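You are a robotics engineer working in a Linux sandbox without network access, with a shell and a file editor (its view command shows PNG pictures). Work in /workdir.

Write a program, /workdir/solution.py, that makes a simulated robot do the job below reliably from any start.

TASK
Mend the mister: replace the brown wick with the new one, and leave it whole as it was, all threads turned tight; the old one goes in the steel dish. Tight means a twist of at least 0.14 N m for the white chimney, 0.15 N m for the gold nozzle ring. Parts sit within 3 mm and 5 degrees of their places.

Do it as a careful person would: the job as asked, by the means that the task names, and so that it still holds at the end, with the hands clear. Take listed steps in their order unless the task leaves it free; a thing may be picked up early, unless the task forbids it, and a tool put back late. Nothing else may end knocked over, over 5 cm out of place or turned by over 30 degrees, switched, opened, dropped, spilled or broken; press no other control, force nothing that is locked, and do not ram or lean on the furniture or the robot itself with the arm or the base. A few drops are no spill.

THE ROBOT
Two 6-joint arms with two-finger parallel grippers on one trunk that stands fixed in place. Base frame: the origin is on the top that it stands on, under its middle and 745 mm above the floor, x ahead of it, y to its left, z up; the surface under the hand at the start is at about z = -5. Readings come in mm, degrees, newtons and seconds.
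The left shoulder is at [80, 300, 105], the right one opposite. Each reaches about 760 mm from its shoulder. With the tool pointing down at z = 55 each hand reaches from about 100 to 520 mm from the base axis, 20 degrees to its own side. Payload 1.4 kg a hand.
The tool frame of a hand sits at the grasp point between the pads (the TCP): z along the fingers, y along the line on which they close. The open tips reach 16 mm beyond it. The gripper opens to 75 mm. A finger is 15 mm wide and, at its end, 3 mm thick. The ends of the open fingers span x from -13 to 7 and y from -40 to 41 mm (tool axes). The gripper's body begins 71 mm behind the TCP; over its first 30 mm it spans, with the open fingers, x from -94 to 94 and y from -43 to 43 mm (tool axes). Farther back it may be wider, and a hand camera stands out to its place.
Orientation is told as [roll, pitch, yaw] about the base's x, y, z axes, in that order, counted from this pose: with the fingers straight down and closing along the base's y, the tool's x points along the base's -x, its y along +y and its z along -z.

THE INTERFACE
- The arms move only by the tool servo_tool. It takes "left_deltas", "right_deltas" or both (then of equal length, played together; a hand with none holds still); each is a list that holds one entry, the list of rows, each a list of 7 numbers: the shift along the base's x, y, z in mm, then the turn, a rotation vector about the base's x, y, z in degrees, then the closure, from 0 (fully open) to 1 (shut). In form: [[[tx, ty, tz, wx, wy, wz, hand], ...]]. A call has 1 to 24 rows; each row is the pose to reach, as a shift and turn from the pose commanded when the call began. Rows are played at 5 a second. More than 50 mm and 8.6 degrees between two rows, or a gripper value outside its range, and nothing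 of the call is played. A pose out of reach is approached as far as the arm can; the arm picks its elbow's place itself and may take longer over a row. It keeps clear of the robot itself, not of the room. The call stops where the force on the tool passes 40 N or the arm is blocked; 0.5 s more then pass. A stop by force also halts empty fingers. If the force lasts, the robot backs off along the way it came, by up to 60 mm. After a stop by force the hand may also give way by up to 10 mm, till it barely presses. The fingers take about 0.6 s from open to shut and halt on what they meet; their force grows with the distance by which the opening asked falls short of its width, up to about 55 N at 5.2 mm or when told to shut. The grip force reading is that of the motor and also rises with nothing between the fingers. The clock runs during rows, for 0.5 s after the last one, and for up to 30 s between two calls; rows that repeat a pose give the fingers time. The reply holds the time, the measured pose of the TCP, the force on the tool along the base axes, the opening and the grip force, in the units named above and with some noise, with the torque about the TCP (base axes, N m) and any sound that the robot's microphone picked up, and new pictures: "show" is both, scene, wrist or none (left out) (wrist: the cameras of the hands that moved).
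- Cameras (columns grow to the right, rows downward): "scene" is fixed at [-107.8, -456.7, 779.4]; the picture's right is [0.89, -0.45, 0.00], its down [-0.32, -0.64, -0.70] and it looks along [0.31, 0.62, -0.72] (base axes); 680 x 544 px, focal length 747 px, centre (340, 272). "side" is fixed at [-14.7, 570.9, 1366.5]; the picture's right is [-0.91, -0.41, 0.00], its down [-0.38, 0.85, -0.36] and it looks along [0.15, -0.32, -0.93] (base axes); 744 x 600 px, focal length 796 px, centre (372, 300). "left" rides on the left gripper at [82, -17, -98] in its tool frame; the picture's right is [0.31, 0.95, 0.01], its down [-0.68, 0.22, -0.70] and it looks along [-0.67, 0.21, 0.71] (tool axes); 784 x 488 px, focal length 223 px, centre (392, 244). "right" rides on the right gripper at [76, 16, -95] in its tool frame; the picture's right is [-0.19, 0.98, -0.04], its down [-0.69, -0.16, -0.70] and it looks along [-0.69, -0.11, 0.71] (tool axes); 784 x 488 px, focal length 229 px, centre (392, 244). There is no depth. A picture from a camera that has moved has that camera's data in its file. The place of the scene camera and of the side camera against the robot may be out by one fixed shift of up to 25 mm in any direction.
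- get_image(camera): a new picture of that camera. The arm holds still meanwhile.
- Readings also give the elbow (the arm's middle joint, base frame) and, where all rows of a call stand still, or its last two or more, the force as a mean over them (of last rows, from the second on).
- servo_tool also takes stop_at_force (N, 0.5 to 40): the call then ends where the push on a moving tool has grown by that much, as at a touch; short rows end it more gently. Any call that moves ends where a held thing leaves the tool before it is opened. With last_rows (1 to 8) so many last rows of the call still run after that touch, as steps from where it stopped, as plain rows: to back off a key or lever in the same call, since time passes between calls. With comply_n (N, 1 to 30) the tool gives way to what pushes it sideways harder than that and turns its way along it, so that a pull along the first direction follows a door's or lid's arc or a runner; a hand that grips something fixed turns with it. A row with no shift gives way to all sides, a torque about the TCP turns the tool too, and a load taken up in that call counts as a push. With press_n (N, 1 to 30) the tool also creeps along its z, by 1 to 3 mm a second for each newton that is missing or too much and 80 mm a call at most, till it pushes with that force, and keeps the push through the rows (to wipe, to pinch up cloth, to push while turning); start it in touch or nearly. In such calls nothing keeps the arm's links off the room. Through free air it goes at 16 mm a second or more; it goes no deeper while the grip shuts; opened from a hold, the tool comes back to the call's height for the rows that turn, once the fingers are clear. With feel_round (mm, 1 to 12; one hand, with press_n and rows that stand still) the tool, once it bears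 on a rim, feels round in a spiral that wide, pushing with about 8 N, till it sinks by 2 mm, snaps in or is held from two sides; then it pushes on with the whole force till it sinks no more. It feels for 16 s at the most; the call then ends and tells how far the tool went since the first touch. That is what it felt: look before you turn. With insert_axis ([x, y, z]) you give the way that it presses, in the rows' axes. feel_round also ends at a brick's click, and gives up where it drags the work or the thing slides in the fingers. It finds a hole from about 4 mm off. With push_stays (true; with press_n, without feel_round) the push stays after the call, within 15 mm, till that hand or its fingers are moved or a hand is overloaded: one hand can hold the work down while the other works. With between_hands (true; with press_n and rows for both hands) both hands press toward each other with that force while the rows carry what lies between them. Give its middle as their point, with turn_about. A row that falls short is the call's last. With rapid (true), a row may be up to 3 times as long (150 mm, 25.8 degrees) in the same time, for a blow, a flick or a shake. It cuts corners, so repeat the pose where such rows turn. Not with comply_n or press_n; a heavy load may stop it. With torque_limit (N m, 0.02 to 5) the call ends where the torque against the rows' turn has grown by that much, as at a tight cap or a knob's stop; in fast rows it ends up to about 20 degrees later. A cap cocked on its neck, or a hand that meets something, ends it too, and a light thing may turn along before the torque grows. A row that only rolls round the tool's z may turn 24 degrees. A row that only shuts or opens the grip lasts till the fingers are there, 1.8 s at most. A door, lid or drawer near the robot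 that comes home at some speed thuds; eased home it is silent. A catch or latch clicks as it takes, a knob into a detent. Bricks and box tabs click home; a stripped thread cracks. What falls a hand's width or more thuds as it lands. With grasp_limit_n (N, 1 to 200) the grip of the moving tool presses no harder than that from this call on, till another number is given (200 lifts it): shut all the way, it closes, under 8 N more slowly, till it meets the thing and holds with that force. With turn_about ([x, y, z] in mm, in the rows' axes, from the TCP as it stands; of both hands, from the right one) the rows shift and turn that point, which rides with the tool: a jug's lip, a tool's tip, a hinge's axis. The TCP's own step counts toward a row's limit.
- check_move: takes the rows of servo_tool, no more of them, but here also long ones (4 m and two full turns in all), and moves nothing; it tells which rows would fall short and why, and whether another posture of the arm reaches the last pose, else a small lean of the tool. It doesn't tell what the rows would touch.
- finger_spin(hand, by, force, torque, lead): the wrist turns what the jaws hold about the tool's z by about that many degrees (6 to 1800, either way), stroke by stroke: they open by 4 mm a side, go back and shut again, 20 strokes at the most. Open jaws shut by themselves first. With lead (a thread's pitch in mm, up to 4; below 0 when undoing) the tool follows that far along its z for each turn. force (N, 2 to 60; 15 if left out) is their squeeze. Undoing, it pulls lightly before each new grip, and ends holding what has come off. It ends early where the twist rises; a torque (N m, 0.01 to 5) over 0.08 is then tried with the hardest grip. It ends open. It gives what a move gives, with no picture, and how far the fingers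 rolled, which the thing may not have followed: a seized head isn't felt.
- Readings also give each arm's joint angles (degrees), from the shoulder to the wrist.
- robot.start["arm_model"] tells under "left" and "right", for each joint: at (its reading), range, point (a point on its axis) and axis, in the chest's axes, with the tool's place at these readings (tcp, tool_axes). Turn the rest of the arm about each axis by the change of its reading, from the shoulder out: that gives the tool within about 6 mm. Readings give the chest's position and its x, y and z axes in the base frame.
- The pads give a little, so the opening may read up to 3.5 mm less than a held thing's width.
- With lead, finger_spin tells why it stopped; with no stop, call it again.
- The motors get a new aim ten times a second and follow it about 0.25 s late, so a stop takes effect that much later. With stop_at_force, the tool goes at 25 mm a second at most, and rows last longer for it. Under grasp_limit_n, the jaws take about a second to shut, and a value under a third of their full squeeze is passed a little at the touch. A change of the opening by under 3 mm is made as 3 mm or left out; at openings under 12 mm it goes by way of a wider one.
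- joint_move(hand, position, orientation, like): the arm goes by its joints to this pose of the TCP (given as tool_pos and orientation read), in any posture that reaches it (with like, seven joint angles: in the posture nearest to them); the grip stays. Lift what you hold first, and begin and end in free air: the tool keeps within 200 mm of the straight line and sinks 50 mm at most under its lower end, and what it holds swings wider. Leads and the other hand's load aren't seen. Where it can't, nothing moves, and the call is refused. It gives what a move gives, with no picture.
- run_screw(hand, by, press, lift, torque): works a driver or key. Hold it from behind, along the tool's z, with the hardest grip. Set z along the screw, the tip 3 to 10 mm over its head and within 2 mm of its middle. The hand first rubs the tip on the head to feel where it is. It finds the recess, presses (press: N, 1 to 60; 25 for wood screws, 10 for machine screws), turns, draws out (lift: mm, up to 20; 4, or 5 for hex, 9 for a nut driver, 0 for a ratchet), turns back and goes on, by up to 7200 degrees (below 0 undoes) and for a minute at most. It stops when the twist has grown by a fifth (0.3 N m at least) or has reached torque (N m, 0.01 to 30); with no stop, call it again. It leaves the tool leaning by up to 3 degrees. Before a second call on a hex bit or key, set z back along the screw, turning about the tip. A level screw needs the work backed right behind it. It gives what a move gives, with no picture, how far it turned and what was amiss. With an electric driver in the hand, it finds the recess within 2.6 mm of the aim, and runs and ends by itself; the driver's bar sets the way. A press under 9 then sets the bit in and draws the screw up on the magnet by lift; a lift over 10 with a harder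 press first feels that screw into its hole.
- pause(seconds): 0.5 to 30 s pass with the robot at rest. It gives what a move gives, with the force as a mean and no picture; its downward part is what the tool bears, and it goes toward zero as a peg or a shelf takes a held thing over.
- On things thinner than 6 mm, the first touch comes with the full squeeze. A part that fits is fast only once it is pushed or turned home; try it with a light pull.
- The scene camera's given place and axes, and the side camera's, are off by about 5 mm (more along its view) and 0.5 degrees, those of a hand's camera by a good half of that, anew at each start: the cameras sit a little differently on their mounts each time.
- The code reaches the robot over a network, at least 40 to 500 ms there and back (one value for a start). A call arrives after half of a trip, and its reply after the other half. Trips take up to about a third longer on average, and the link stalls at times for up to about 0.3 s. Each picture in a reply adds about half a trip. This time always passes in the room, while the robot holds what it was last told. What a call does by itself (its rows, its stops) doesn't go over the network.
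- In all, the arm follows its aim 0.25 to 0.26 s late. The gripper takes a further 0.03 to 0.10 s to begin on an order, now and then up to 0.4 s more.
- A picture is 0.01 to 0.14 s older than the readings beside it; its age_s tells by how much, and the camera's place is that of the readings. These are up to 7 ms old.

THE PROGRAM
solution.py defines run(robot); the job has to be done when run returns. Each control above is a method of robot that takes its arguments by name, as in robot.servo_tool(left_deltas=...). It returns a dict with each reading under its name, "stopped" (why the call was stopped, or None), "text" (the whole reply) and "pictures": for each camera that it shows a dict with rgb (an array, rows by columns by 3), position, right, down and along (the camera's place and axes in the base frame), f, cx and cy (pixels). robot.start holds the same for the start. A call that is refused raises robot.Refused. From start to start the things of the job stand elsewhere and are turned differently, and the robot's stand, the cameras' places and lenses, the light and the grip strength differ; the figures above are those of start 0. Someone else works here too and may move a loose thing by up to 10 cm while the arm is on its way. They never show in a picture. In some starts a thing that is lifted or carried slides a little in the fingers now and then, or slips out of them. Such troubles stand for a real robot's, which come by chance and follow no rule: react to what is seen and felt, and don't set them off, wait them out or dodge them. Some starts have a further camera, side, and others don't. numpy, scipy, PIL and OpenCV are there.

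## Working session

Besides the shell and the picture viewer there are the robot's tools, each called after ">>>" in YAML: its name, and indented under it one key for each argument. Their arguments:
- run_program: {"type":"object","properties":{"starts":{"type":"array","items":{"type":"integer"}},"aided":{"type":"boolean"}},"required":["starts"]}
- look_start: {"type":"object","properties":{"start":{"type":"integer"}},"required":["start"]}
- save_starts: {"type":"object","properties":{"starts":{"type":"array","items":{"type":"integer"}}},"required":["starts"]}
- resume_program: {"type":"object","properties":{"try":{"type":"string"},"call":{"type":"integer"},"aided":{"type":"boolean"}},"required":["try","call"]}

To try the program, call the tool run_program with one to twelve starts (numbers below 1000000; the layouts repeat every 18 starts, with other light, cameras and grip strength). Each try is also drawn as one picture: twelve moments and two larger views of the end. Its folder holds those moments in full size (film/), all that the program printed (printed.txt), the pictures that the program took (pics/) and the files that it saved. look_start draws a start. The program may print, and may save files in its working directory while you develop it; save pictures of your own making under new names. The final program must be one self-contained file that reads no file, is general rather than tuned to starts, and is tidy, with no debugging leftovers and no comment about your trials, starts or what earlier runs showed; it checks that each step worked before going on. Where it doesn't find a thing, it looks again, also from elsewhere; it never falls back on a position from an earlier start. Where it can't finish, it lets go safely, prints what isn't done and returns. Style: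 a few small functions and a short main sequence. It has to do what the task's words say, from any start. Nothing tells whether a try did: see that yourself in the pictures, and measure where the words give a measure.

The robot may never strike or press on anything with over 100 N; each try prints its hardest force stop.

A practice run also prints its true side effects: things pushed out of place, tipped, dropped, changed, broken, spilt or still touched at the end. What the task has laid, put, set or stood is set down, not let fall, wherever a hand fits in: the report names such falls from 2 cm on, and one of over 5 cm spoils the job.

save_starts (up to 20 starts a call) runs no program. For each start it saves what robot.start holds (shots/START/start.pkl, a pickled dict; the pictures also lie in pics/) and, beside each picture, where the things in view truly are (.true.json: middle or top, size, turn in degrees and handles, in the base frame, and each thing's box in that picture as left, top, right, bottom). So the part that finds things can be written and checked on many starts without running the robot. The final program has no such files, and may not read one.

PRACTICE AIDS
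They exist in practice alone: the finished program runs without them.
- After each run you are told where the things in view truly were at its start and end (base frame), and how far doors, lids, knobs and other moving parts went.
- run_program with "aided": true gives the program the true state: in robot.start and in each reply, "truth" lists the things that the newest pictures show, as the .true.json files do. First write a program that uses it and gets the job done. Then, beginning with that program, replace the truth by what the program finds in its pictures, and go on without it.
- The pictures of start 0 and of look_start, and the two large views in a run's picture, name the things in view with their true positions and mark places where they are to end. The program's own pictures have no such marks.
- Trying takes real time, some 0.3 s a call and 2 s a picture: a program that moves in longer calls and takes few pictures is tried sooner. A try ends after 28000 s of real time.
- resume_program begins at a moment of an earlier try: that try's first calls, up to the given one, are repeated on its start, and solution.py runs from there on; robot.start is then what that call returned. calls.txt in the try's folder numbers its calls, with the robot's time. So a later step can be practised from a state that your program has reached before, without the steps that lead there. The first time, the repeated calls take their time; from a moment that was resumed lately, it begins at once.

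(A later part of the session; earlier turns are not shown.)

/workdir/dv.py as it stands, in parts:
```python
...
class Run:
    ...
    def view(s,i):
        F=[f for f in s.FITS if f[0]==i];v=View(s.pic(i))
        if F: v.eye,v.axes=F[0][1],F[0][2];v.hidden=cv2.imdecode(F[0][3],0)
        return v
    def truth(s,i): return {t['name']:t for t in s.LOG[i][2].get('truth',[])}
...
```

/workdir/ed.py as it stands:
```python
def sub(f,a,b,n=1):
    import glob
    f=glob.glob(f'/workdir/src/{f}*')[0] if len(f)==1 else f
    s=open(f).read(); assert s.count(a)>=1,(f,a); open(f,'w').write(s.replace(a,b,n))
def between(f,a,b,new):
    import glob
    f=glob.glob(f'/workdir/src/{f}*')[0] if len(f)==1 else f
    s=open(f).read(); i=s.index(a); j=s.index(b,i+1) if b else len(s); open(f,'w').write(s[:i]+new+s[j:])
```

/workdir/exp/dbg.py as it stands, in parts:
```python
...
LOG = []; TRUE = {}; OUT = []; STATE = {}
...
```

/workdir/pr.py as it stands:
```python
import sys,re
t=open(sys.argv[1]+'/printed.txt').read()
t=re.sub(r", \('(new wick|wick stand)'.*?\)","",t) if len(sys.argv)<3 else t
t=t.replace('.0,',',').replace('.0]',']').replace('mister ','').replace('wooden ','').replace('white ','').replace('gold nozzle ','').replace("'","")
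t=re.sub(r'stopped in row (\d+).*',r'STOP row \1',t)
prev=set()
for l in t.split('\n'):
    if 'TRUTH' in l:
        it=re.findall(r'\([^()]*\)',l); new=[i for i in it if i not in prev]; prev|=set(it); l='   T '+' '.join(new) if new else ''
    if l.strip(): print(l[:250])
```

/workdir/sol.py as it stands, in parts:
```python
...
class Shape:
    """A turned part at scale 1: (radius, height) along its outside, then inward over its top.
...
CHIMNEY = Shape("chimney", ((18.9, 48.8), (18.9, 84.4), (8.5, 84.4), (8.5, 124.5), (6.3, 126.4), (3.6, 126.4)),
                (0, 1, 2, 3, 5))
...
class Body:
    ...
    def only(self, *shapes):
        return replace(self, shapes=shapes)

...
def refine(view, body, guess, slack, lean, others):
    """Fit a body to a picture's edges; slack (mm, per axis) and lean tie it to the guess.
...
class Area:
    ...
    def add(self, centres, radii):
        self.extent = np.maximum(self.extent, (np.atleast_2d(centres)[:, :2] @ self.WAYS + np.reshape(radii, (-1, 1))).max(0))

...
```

View /workdir/runs/015_start1/film.png

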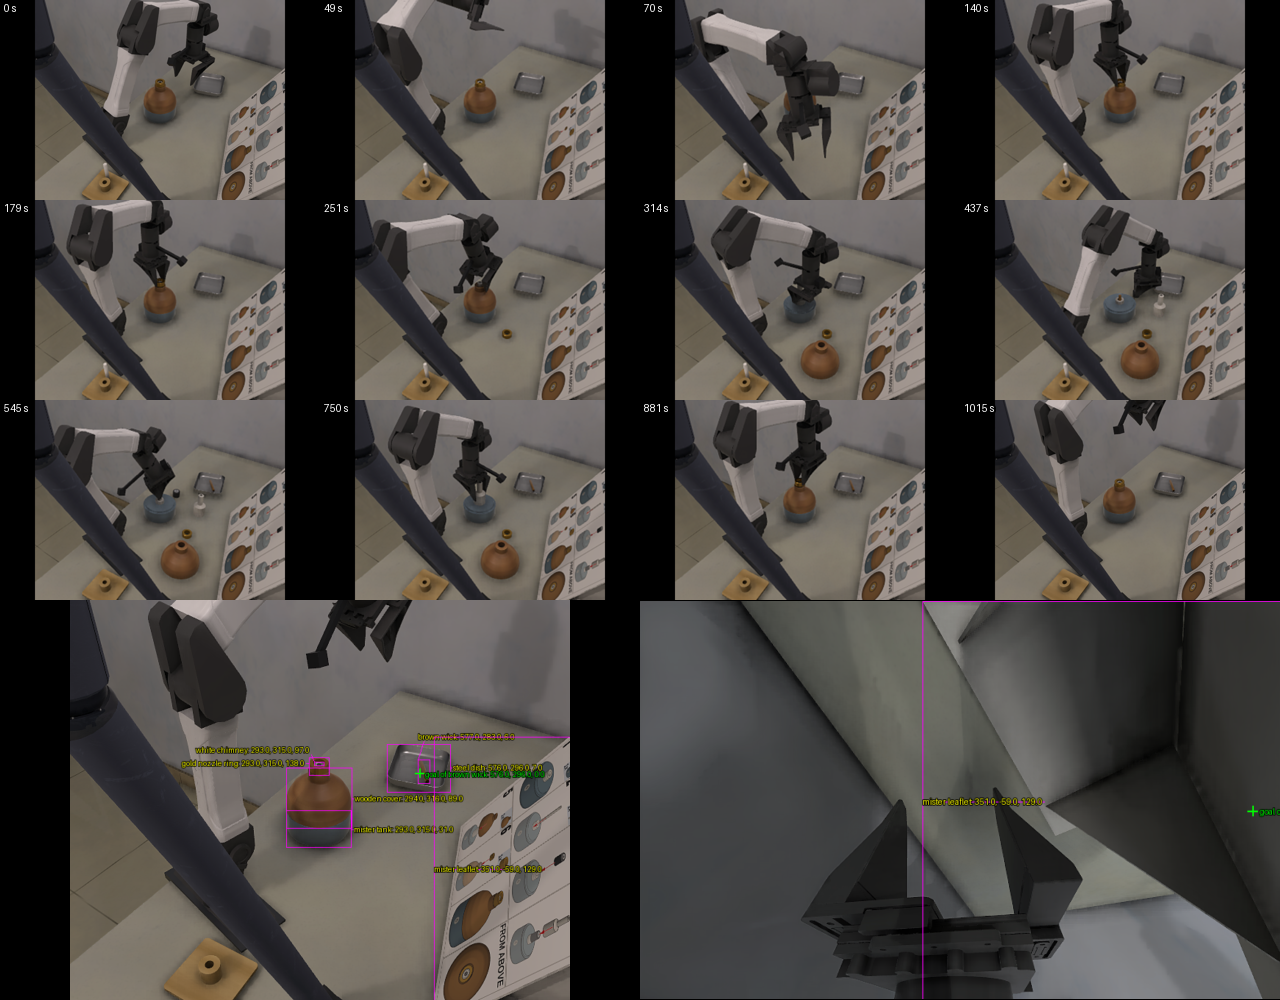

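```bash
cd /workdir && grep "spin -\|lower\|! \|meet_dish\|fit_offsets 6" runs/015_start1/dbg.txt | cut -c1-200; grep "meet_dish\|fit_offsets 6\|lower" runs/015_start4/dbg.txt | cut -c1-200; python3 - <<'EOF'
from dv import *
r=Run('015_start0')
for i in range(430,436):
    n,k,x=r.LOG[i]
    if n=='servo_tool': print(i,len(k['left_deltas'][0]),x['left_tool_pos'],x['left_orientation'],x['left_width'],x['left_finger_force'],x['left_ft_force'])
print(x['text'][:300]);print(x['text'][-500:])
for i in range(417,422):
    n,k,x=r.LOG[i];print(i,x['left_orientation'],x['left_ft_torque'],x['left_ft_force'],x['left_joint angles'],np.round(k['left_deltas'][0][-1],1))
EOF
ls runs/015_start0 runs/015_start0/film; grep -i -v "^ *[0-9]" runs/015_start0/calls.txt | head -5
```

```text
  16    59    fit_offsets 6 0.84 off [ 0.6  0.3 -0.1 -0.6  0.9 -0.1] at [296.8 313.4  29.9] s 1.138 misfit 1.5 T[295. 314.  31.] t0 y-177.0 s 1.152
  28   115    meet_dish True at [565.5 292.5  16.5]: 0.63 [568.5 292.5  16.5] 27 [150 117] T[574. 295.   7.] t0 y-151.0
  85   232       ! stopped in row 3 (left hand): the force on the tool changed by as much as was asked; the commanded pose now lies on the row's line, as far along as the tool got | 
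  87   234    lower 5.6(2.7)+0 2.0(0.9)+1 0.4(1.2)+4 -0.5(1.2)+13 0.1(1.1)+8
 109   272    lower 5.2(0.6)+0 1.9(0.9)+0 0.7(1.3)+11 0.0(1.0)+16 0.9(1.5)+4
 180   409    lower 3.0(2.6)+0 -0.3(1.2)-0 -1.9(1.2)+5 -2.5(0.2)+6 -3.0(0.5)+17 -1.9(0.4)+9
 201   441    lower 3.4(0.2)+1 -0.9(1.9)+0 -2.2(2.1)+6 -2.8(1.6)+14 -1.9(1.6)+7
 216   466    meet_dish True at [568.5 292.5  16.5]: 0.60 [568.5 295.5  16.5] 27 [150 117] T[574. 295.   7.] t0 y-151.0
 219   473    meet_dish True at [568.5 295.5  16.5]: 0.49 [580.5 295.5  16.5] 27 [138 117] T[574. 295.   7.] t0 y-151.0
 226   484    lower 0.7(0.5)+1 -2.2(0.2)-0 -4.1(0.4)+1 -7.9(0.4)+2 -9.4(0.9)+2 -9.2(1.0)+1
 269   550    lower 58.6(0.8)-0 55.1(0.6)+1 53.0(1.1)+2 49.7(0.3)+1 47.2(0.6)+2 42.1(0.7)+1 31.7(0.9)+2 22.7(0.6)+2 11.7(0.7)+1 2.4(1.3)+1 0.1(0.7)+8 -1.6(1.1)+16 -2.9(1.2)+22 -1.3(1.2)+16
 303   594    lower 19.6(0.6)+0 17.2(0.5)+1 14.3(0.6)+0 11.8(0.3)+1 8.5(0.7)+1 4.5(0.1)+0 1.6(0.7)+1 -0.8(0.8)+7 -1.3(0.9)+14 -0.8(1.0)+9
 337   640    lower 35.3(0.4)+0 31.4(0.8)+0 27.1(0.7)+0 21.3(0.5)+1 11.8(0.9)+1 3.7(0.9)+1 1.1(0.2)-1 0.1(0.8)+9 0.4(0.9)+3
 346   658       ! stopped in row 18 (left hand): the torque grew by the amount asked; the commanded pose is now the measured one | 
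 346   658    spin -175 16 F[0.7 2.2 1.9] Tz-0.12 w42.0 tip [295.9 313.4  65.7]
 353   670    spin -6 21 F[-1.5  4.5 19.5] Tz0.05 w41.5 tip [296.6 313.7  65.4]
 354   671    spin -6 21 F[-1.7  3.7 19.7] Tz0.05 w41.3 tip [296.7 314.   65.5]
 355   672    spin -6 21 F[-0.6  4.9 21.9] Tz0.08 w41.3 tip [296.6 313.7  65.2]
 356   673    spin -6 21 F[ 0.2  2.7 22.8] Tz0.07 w41.3 tip [296.5 313.8  65.3]
 357   674    spin -6 21 F[ 0.8  2.8 23.1] Tz0.05 w41.3 tip [296.4 313.8  65.3]
 358   675    spin -6 21 F[ 0.8  3.1 22.6] Tz0.05 w41.3 tip [296.4 313.8  65.2]
 359   676    spin -6 21 F[ 0.3  4.  21.7] Tz0.05 w41.3 tip [296.4 313.8  65.1]
 360   678    spin -6 21 F[ 0.4  2.7 20.7] Tz0.07 w41.3 tip [296.4 313.9  65.1]
 361   679    spin -6 21 F[-0.1  2.7 21.4] Tz0.04 w41.3 tip [296.3 314.   65. ]
 362   680    spin -6 21 F[ 4.1 -0.1 21.4] Tz0.08 w41.3 tip [296.4 314.3  65. ]
 363   681    spin -6 21 F[ 0.4  0.6 20.5] Tz0.05 w41.3 tip [296.2 314.2  64.7]
 364   682    spin -6 21 F[ 1.1  0.2 21.5] Tz0.03 w41.3 tip [296.1 314.2  64.3]
 382   713    spin -175 16 F[ 0.6 -3.1 18.1] Tz0.04 w42.0 tip [295.8 316.2  63.2]
 394   739    spin -175 16 F[ 2.2 -3.4 17.1] Tz0.06 w42.2 tip [295.8 315.6  64. ]
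 402   757       ! stopped in row 16 (left hand): the torque grew by the amount asked; the commanded pose is now the measured one | 
 402   757    spin -175 16 F[-1.2  0.3  1.2] Tz-0.26 w41.8 tip [296.2 315.3  67.2]
 410   768    spin -6 21 F[-3.3  1.1 18.4] Tz0.72 w41.0 tip [296.6 314.8  65.7]
 453   834    lower 94.0(1.6)-2 91.6(0.5)+1 89.1(1.2)+1 87.2(1.7)+1 84.8(0.7)-1 80.5(0.9)+1 71.2(1.4)+2 61.3(0.4)+1 51.3(1.0)+0 41.0(0.5)+1 30.7(1.2)+1 19.8(0.9)+0 9.9(1.3)+1 4.4(1.3)+1 2.7(2.1)+1 0.9
 488   882    lower 7.2(0.6)+0 3.3(1.1)+1 1.1(1.0)+4 -0.2(1.2)+11 -1.0(1.3)+21 -0.2(1.2)+8
 501   907    spin -175 12 F[ 1.2 -1.8 14.1] Tz0.04 w32.4 tip [296.3 315.6 131.7]
 510   927    spin -175 12 F[-0.8 -2.6 11.5] Tz0.02 w31.7 tip [296.5 313.8 131.6]
 521   950    spin -175 12 F[ 0.5 -4.1  9.5] Tz0.09 w31.7 tip [296.5 314.5 130.8]
 531   971    spin -175 12 F[-0.4 -2.7 11.1] Tz0.06 w31.9 tip [296.6 314.6 131. ]
 541   992       ! stopped in row 21 (left hand): the torque grew by the amount asked; the commanded pose is now the measured one | 
 541   992    spin -175 12 F[ 0.2 -1.1  1.4] Tz-0.16 w31.9 tip [297.6 314.  130.6]
 550  1006    spin -6 17 F[ 0.3  2.4 16.8] Tz0.29 w31.7 tip [297.2 317.4 130.9]
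 551  1007    spin -6 17 F[ 0.4  4.4 19.1] Tz0.33 w31.7 tip [297.5 317.4 130.7]
 552  1008    spin -6 17 F[ 2.2  4.1 20.6] Tz0.37 w31.7 tip [297.6 317.2 130.6]
  16    51    fit_offsets 6 0.85 off [-0.8  0.3 -0.1  1.7 -0.2  1. ] at [136.  -46.6  31.7] s 1.092 misfit 1.4 T[140. -49.  30.] t0 y-86.0 s 1.086
  24    91    meet_dish True at [181.5 403.5  19.7]: 0.65 [190.5 403.5  19.7] 81 [162 117] T[184. 400.   8.] t0 y-99.0
  87   206    lower 7.2(2.8)+1 4.3(0.6)-1 1.6(1.7)+1 -0.9(1.6)+3 -1.2(1.3)+11 -0.7(1.3)+6
 112   245    lower 3.7(0.2)-1 1.2(1.9)+8 0.6(1.6)+7 0.1(1.2)+14 0.7(1.3)+9
 183   371    lower 4.2(1.3)-0 0.8(1.2)+1 -1.7(0.7)+2 -2.3(0.2)+10 -1.8(0.3)+6
 205   405    lower 4.0(2.3)+1 -0.6(0.6)+0 -3.3(1.1)+10 -3.9(0.2)+13 -3.4(0.3)+10
 220   433    meet_dish False at [190.5 403.5  19.7]: 0.22 [187.5 391.5  19.7] 81 [138 102] T[184. 400.   8.] t0 y-99.0
 222   438    meet_dish False at [190.5 403.5  19.7]: 0.38 [193.5 394.5  19.7] 81 [138 102] T[184. 400.   8.] t0 y-99.0
 224   442    meet_dish True at [190.5 403.5  19.7]: 0.64 [187.5 406.5  19.7] 81 [162 117] T[184. 400.   8.] t0 y-99.0
430 2 [265.4, 271.4, 70.7] [-1.7, -24.3, 70.5] 60.0 0.1 [1.1, -0.9, 0.7]
431 2 [263.5, 271.8, 70.5] [-1.8, -24.3, 70.4] 60.0 0.0 [1.3, -0.2, 1.0]
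432 2 [264.8, 271.2, 71.9] [-2.1, -24.3, 70.6] 60.0 0.1 [-1.3, 1.0, -0.5]
433 2 [264.6, 271.0, 72.2] [-2.3, -24.3, 70.6] 31.7 55.5 [-0.1, 0.1, 0.4]
434 6 [263.9, 269.8, 94.2] [-2.2, -24.3, 70.2] 31.7 55.6 [0.3, 0.5, -2.2]
435 13 [282.5, 26.9, 147.8] [-28.3, -9.2, 64.6] 0.0 40.4 [-1.2, 1.5, -1.7]
clock: 849.1
left_tool_pos: [282.5, 26.9, 147.8]
left_orientation: [-28.3, -9.2, 64.6]
left_ft_force: [-1.2, 1.5, -1.7]
left_ft_torque: [0.01, 0.02, -0.02]
left_width: 0.0
left_finger_force: 40.4
left_joint angles: [54.2, -5.8, 0.0, 109.5, 54.5, 110.6, 112.4]
left_elbow: [56.1, 306.0, 367.8]
right_t
rientation: [0.4, -0.5, 0.6]
right_ft_force: [0.4, -0.3, -0.4]
right_ft_torque: [-0.03, 0.02, 0.0]
right_width: 74.9
right_finger_force: 0.1
right_joint angles: [0.2, 24.8, 0.0, 72.8, 81.9, 89.6, -0.4]
right_elbow: [190.9, -299.9, 345.2]
left joints allow a turn about the tool's z of: [240.0, 0.0]
chest position: [0.1, 0.1, 104.9]
chest axes: [[1.0, 0.0, 0.0], [0.0, 1.0, 0.0], [0.0, 0.0, 1.0]]
stopped in row 11 (left hand): the held thing left the tool; the commanded pose is now the measured one
417 [-0.7, 0.2, 22.5] [0.23, 0.16, -0.1] [2.0, -2.6, 2.6] [56.6, 3.4, 0.0, 111.8, 64.1, 89.7, 79.1] [0. 0. 0. 0. 0. 0. 1.]
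418 [-1.0, 0.2, 22.7] [0.93, 0.15, 0.01] [3.9, 0.3, 24.0] [56.6, 3.1, 0.0, 112.7, 63.3, 89.6, 79.2] [0. 0. 0. 0. 0. 0. 1.]
419 [-0.7, 0.6, 18.4] [-0.1, -0.37, 0.27] [0.2, 4.0, 18.5] [56.6, 4.3, 0.0, 111.4, 63.8, 89.2, 74.9] [-1.6 -0.2 -0.2 -0.1  0.4 -6.1  1. ]
420 [-0.4, 0.8, 15.4] [-0.18, -0.17, 0.81] [2.8, 3.9, 20.1] [56.7, 5.2, 0.0, 110.5, 64.2, 89.1, 72.1] [-0.6  0.3  0.5  0.3  0.3 -6.   1. ]
421 [-0.3, 0.9, 11.4] [-0.02, 0.04, 0.06] [-0.4, 0.5, 1.9] [57.0, 6.2, 0.0, 110.7, 63.2, 89.1, 68.5] [0.  0.  0.  0.  0.  0.  0.2]
runs/015_start0:
calls.txt
dbg.txt
film
film.png
log.pkl
pics
printed.txt
solution.py

runs/015_start0/film:
00_0s.png
01_30s.png
02_73s.png
03_126s.png
04_158s.png
05_197s.png
06_276s.png
07_342s.png
08_434s.png
09_540s.png
10_738s.png
11_849s.png
```

```bash
cd /workdir && python3 pr.py runs/008_start0 | grep -v "^turn -3\|^turn 4" | tail -62 | head -44 | cut -c1-190; python3 - <<'EOF'
from dv import *
for run in ('015_start0','015_start1'):
    r=Run(run)
    for i,(n,k,x) in enumerate(r.LOG):
        T=r.truth(i)
        if i>330 and n=='get_image' and 'white chimney' in T and 'mister tank' in T: print(i,T['white chimney']['yaw'],T['white chimney']['centre'][2],T['mister tank']['yaw'],end=' | ')
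    print()
EOF
```

```text
turn 167.527 t 626.9 p [168.1  54.2  77.3] o [ 0.6  0.5 14.9] F [ 1.  -2.   0.2] T [ 0.04  0.   -0.02] w 52.3 0.0 None
settled t 630.1 p [170.4  50.3  89.4] o [-0.2 -0.2 19.8] F [-1.6  1.5 -1.2] T [-0.05 -0.01  0.03] w 52.3 0.0 None
shut t 631.9 p [171.4  51.3  89.2] o [ 0.1 -0.2 19.8] F [-1.5  2.5  0.2] T [-0.22 -0.08  0.06] w 36.5 55.2 None
press t 633.3 p [170.1  51.6  87.1] o [-0.3  0.3 19.7] F [ 3.2  1.1 23.4] T [ 0.27 -0.04  0.  ] w 36.2 54.7 None
turn -28 t 635.6 p [169.7  51.1  87.3] o [-0.4 -0.2 -8. ] F [ 2.   2.6 13.4] T [-0.55  0.13  0.05] w 36.5 54.5 None
   T (chimney, [172, 53, 84], -106, 0)
turn -28 t 638.4 p [169.4  51.3  86.8] o [ -0.3  -0.2 -36. ] F [ 1.5  1.2 13.3] T [-0.45  0.2   0.03] w 36.5 54.8 None
   T (chimney, [172, 53, 84], -134, 0)
turn -28 t 641.2 p [168.7  51.9  86.5] o [ -0.3  -0.6 -63.9] F [ 3.3 -1.  13.6] T [-0.2   0.42  0.07] w 36.5 54.4 None
   T (chimney, [172, 53, 84], -162, 0)
turn -28 t 644.0 p [168.7  52.7  86. ] o [  0.   -0.5 -91.6] F [-0.2 -1.3 12.6] T [-0.13  0.1   0.06] w 36.5 55.4 None
   T (chimney, [172, 53, 83], 170, 0)
turn -28 t 646.7 p [169.7  53.8  85.4] o [   0.5   -0.4 -119.3] F [-0.9 -1.9 13.7] T [-0.14  0.04  0.09] w 36.5 55.2 None
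   T (chimney, [172, 53, 83], 141, 0)
turn -28 t 649.5 p [170.4  54.2  84.8] o [   0.9   -0.2 -146.4] F [-2.8 -0.3 12.7] T [-0.12  0.01  0.22] w 36.2 54.7 None
   T (chimney, [172, 53, 83], 114, 0)
turn 165.827 t 655.3 p [170.5  54.5  79.1] o [ 0.4  0.  13. ] F [-0.2 -1.   0.2] T [-0.03  0.01  0.  ] w 52.3 0.1 None
settled t 658.6 p [171.9  50.2  88.9] o [-0.1 -0.2 19.9] F [-1.3  1.2 -1.2] T [-0.02 -0.01 -0.01] w 52.3 0.0 None
shut t 660.4 p [171.   51.3  89. ] o [ 0.1 -0.2 19.5] F [-0.1 -1.3  0. ] T [-0.15 -0.04  0.03] w 36.2 55.3 None
press t 661.9 p [170.3  51.5  87.3] o [-0.5  0.2 19.3] F [ 2.7  0.7 21. ] T [ 0.28 -0.03 -0.03] w 36.2 54.4 None
turn -28 t 663.2 p [170.4  51.4  88.4] o [-0.4  0.4 16. ] F [ 2.2 -2.3  4.7] T [ 0.09  0.08 -0.28] w 36.2 55.0 STOP row 3
   T (tank, [172, 53, 25], 36, 0) (chimney, [172, 53, 83], 111, 0)
stops so far: 1, the hardest at 41 N | STOP row 3
rest t 667.1 p [169.7  51.5  86.3] o [-0.7  0.5 16.1] F [ 3.3  1.4 22.7] T [ 0.15 -0.13  0.05] w 36.2 54.9 None
   T (chimney, [172, 53, 83], 112, 0)
rest t 670.9 p [169.6  51.2  86.7] o [-0.2  0.6 14.1] F [ 1.7  2.9 19.9] T [-0.08 -0.18  0.2 ] w 36.2 54.6 None
   T (chimney, [172, 53, 83], 110, 0)
rest t 674.9 p [169.4  51.3  86.7] o [-0.4  0.6 11.6] F [ 4.6  1.6 20.9] T [0.16 0.05 0.26] w 36.2 54.1 None
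   T (chimney, [172, 53, 83], 108, 0)
rest t 678.9 p [169.4  51.1  86.5] o [-0.2  0.8  8.3] F [ 2.8  2.5 20.3] T [-0.09 -0.11  0.23] w 36.2 55.1 None
   T (chimney, [172, 53, 83], 105, 0)
rest t 682.8 p [169.4  51.2  86.5] o [-0.3  0.7  6.1] F [ 1.3  1.5 17.7] T [-0.12 -0.16  0.33] w 36.2 54.3 None
   T (chimney, [172, 53, 83], 103, 0)
rest t 686.8 p [168.9  51.2  85.9] o [-0.3  0.8  3.5] F [ 4.9  2.  20.5] T [ 0.09 -0.04  0.42] w 36.2 54.2 None
rest t 690.9 p [169.   51.3  85.6] o [-0.7  0.5  3.7] F [ 3.4  0.  21.3] T [ 0.18 -0.06 -0.08] w 36.2 53.9 None
   T (tank, [171, 53, 25], 35, 0) (chimney, [171, 53, 83], 103, 0)
rest t 695.0 p [169.3  51.4  85.4] o [-1.1  0.8  6.2] F [ 2.7  0.9 21.8] T [ 0.23 -0.12 -0.3 ] w 36.2 53.7 None
   T (chimney, [171, 53, 83], 105, 0)
rest t 699.2 p [169.2  51.2  85.4] o [-0.9  0.7  9.7] F [ 3.1  2.5 20.5] T [-0.13 -0.13 -0.31] w 36.2 54.2 None
   T (chimney, [171, 53, 83], 109, 0)
rest t 703.3 p [169.3  51.2  85.4] o [-1.   0.7 14.3] F [ 2.8  1.2 18.6] T [-0.08 -0.16 -0.28] w 36.2 54.0 None
   T (chimney, [171, 53, 83], 113, 0)
rest t 707.3 p [169.3  51.1  85.3] o [-0.9  0.7 18.5] F [ 3.6  1.7 22.6] T [ 0.02 -0.15 -0.23] w 36.2 54.3 None
   T (tank, [171, 53, 25], 36, 0) (chimney, [171, 53, 83], 117, 0)
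338 49.0 34.0 -53.0 | 342 49.0 34.0 -53.0 | 352 54.0 134.0 -53.0 | 354 48.0 134.0 -53.0 | 359 49.0 126.0 -53.0 | 375 48.0 88.0 -53.0 | 384 -127.0 87.0 -53.0 | 393 59.0 86.0 -52.0 | 406 -114.0 84.0 -52.0 | 416 98.0 83.0 -51.0 | 426 91.0 83.0 -52.0 | 429 91.0 83.0 -52.0 | 
342 -94.0 103.0 -177.0 | 350 128.0 101.0 -176.0 | 373 115.0 101.0 -176.0 | 387 -62.0 100.0 -176.0 | 398 122.0 98.0 -176.0 | 406 12.0 97.0 -176.0 | 416 11.0 97.0 -176.0 | 418 11.0 97.0 -176.0 | 425 11.0 97.0 -176.0 | 427 11.0 97.0 -176.0 | 431 11.0 97.0 -176.0 | 459 11.0 97.0 -176.0 | 462 11.0 97.0 -176.0 | 472 11.0 97.0 -176.0 | 474 11.0 97.0 -176.0 | 480 11.0 97.0 -176.0 | 494 11.0 97.0 -176.0 | 506 11.0 97.0 -176.0 | 515 11.0 97.0 -176.0 | 526 11.0 97.0 -176.0 | 537 11.0 97.0 -176.0 | 545 12.0 97.0 -175.0 | 
```

```bash
cd /workdir
python3 dv.py 015_start1 $(grep "fit_thing mist head\|fit_held mist head\|fit_thing nozzle\|fit_held nozzle\|fit_held chimney" runs/015_start1/dbg.txt | awk '{print $1}' | sed -n '1p;2p;3p;4p;5p;7p;8p;11p;12p;14p')
```

```text
(no output)
```

View /workdir/m1.png

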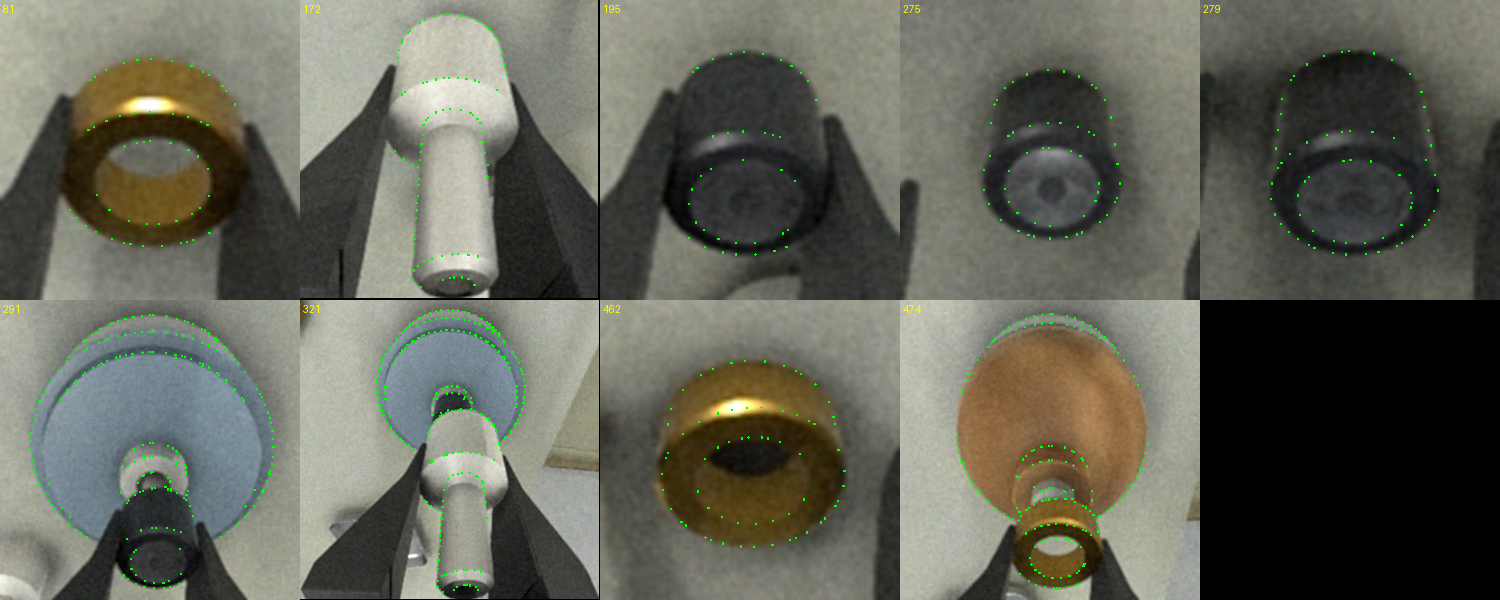

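```bash
cd /workdir && OMP_NUM_THREADS=1 python3 - <<'EOF'
from dv import *
items=[]
for run in ('015_start0','015_start1','015_start4'):
    r=Run(run);seen=set()
    for f in r.FITS:
        if f[4].shapes==(CHIMNEY,) and f[0] not in seen: seen.add(f[0]);items.append((r.view(f[0]),f[7][1]))
print(len(items))
for z0,z1,rp in [(84.4,84.4,8.5),(84.4,88,8.5),(84.4,90,8.5),(84.4,92,8.5),(84.4,94,8.5),(83,90,8.5),(85.5,90,8.5),(84.4,90,8.1),(84.4,90,8.9)]:
    S=Shape("chimney", ((18.9, 48.8), (18.9, z0), (rp, z1), (rp, 124.5), (6.3, 126.4), (3.6, 126.4)),(0, 1, 2, 3, 5))
    print(z0,z1,rp,np.mean([refine(v,b.only(S),b.only(S),np.eye(3)/3,2,())[0] for v,b in items]).round(3))
EOF
```

```text
11
84.4 84.4 8.5 0.825
84.4 88 8.5 0.835
84.4 90 8.5 0.897
84.4 92 8.5 0.865
84.4 94 8.5 0.855
83 90 8.5 0.768
85.5 90 8.5 0.827
84.4 90 8.1 0.823
84.4 90 8.9 0.816
```

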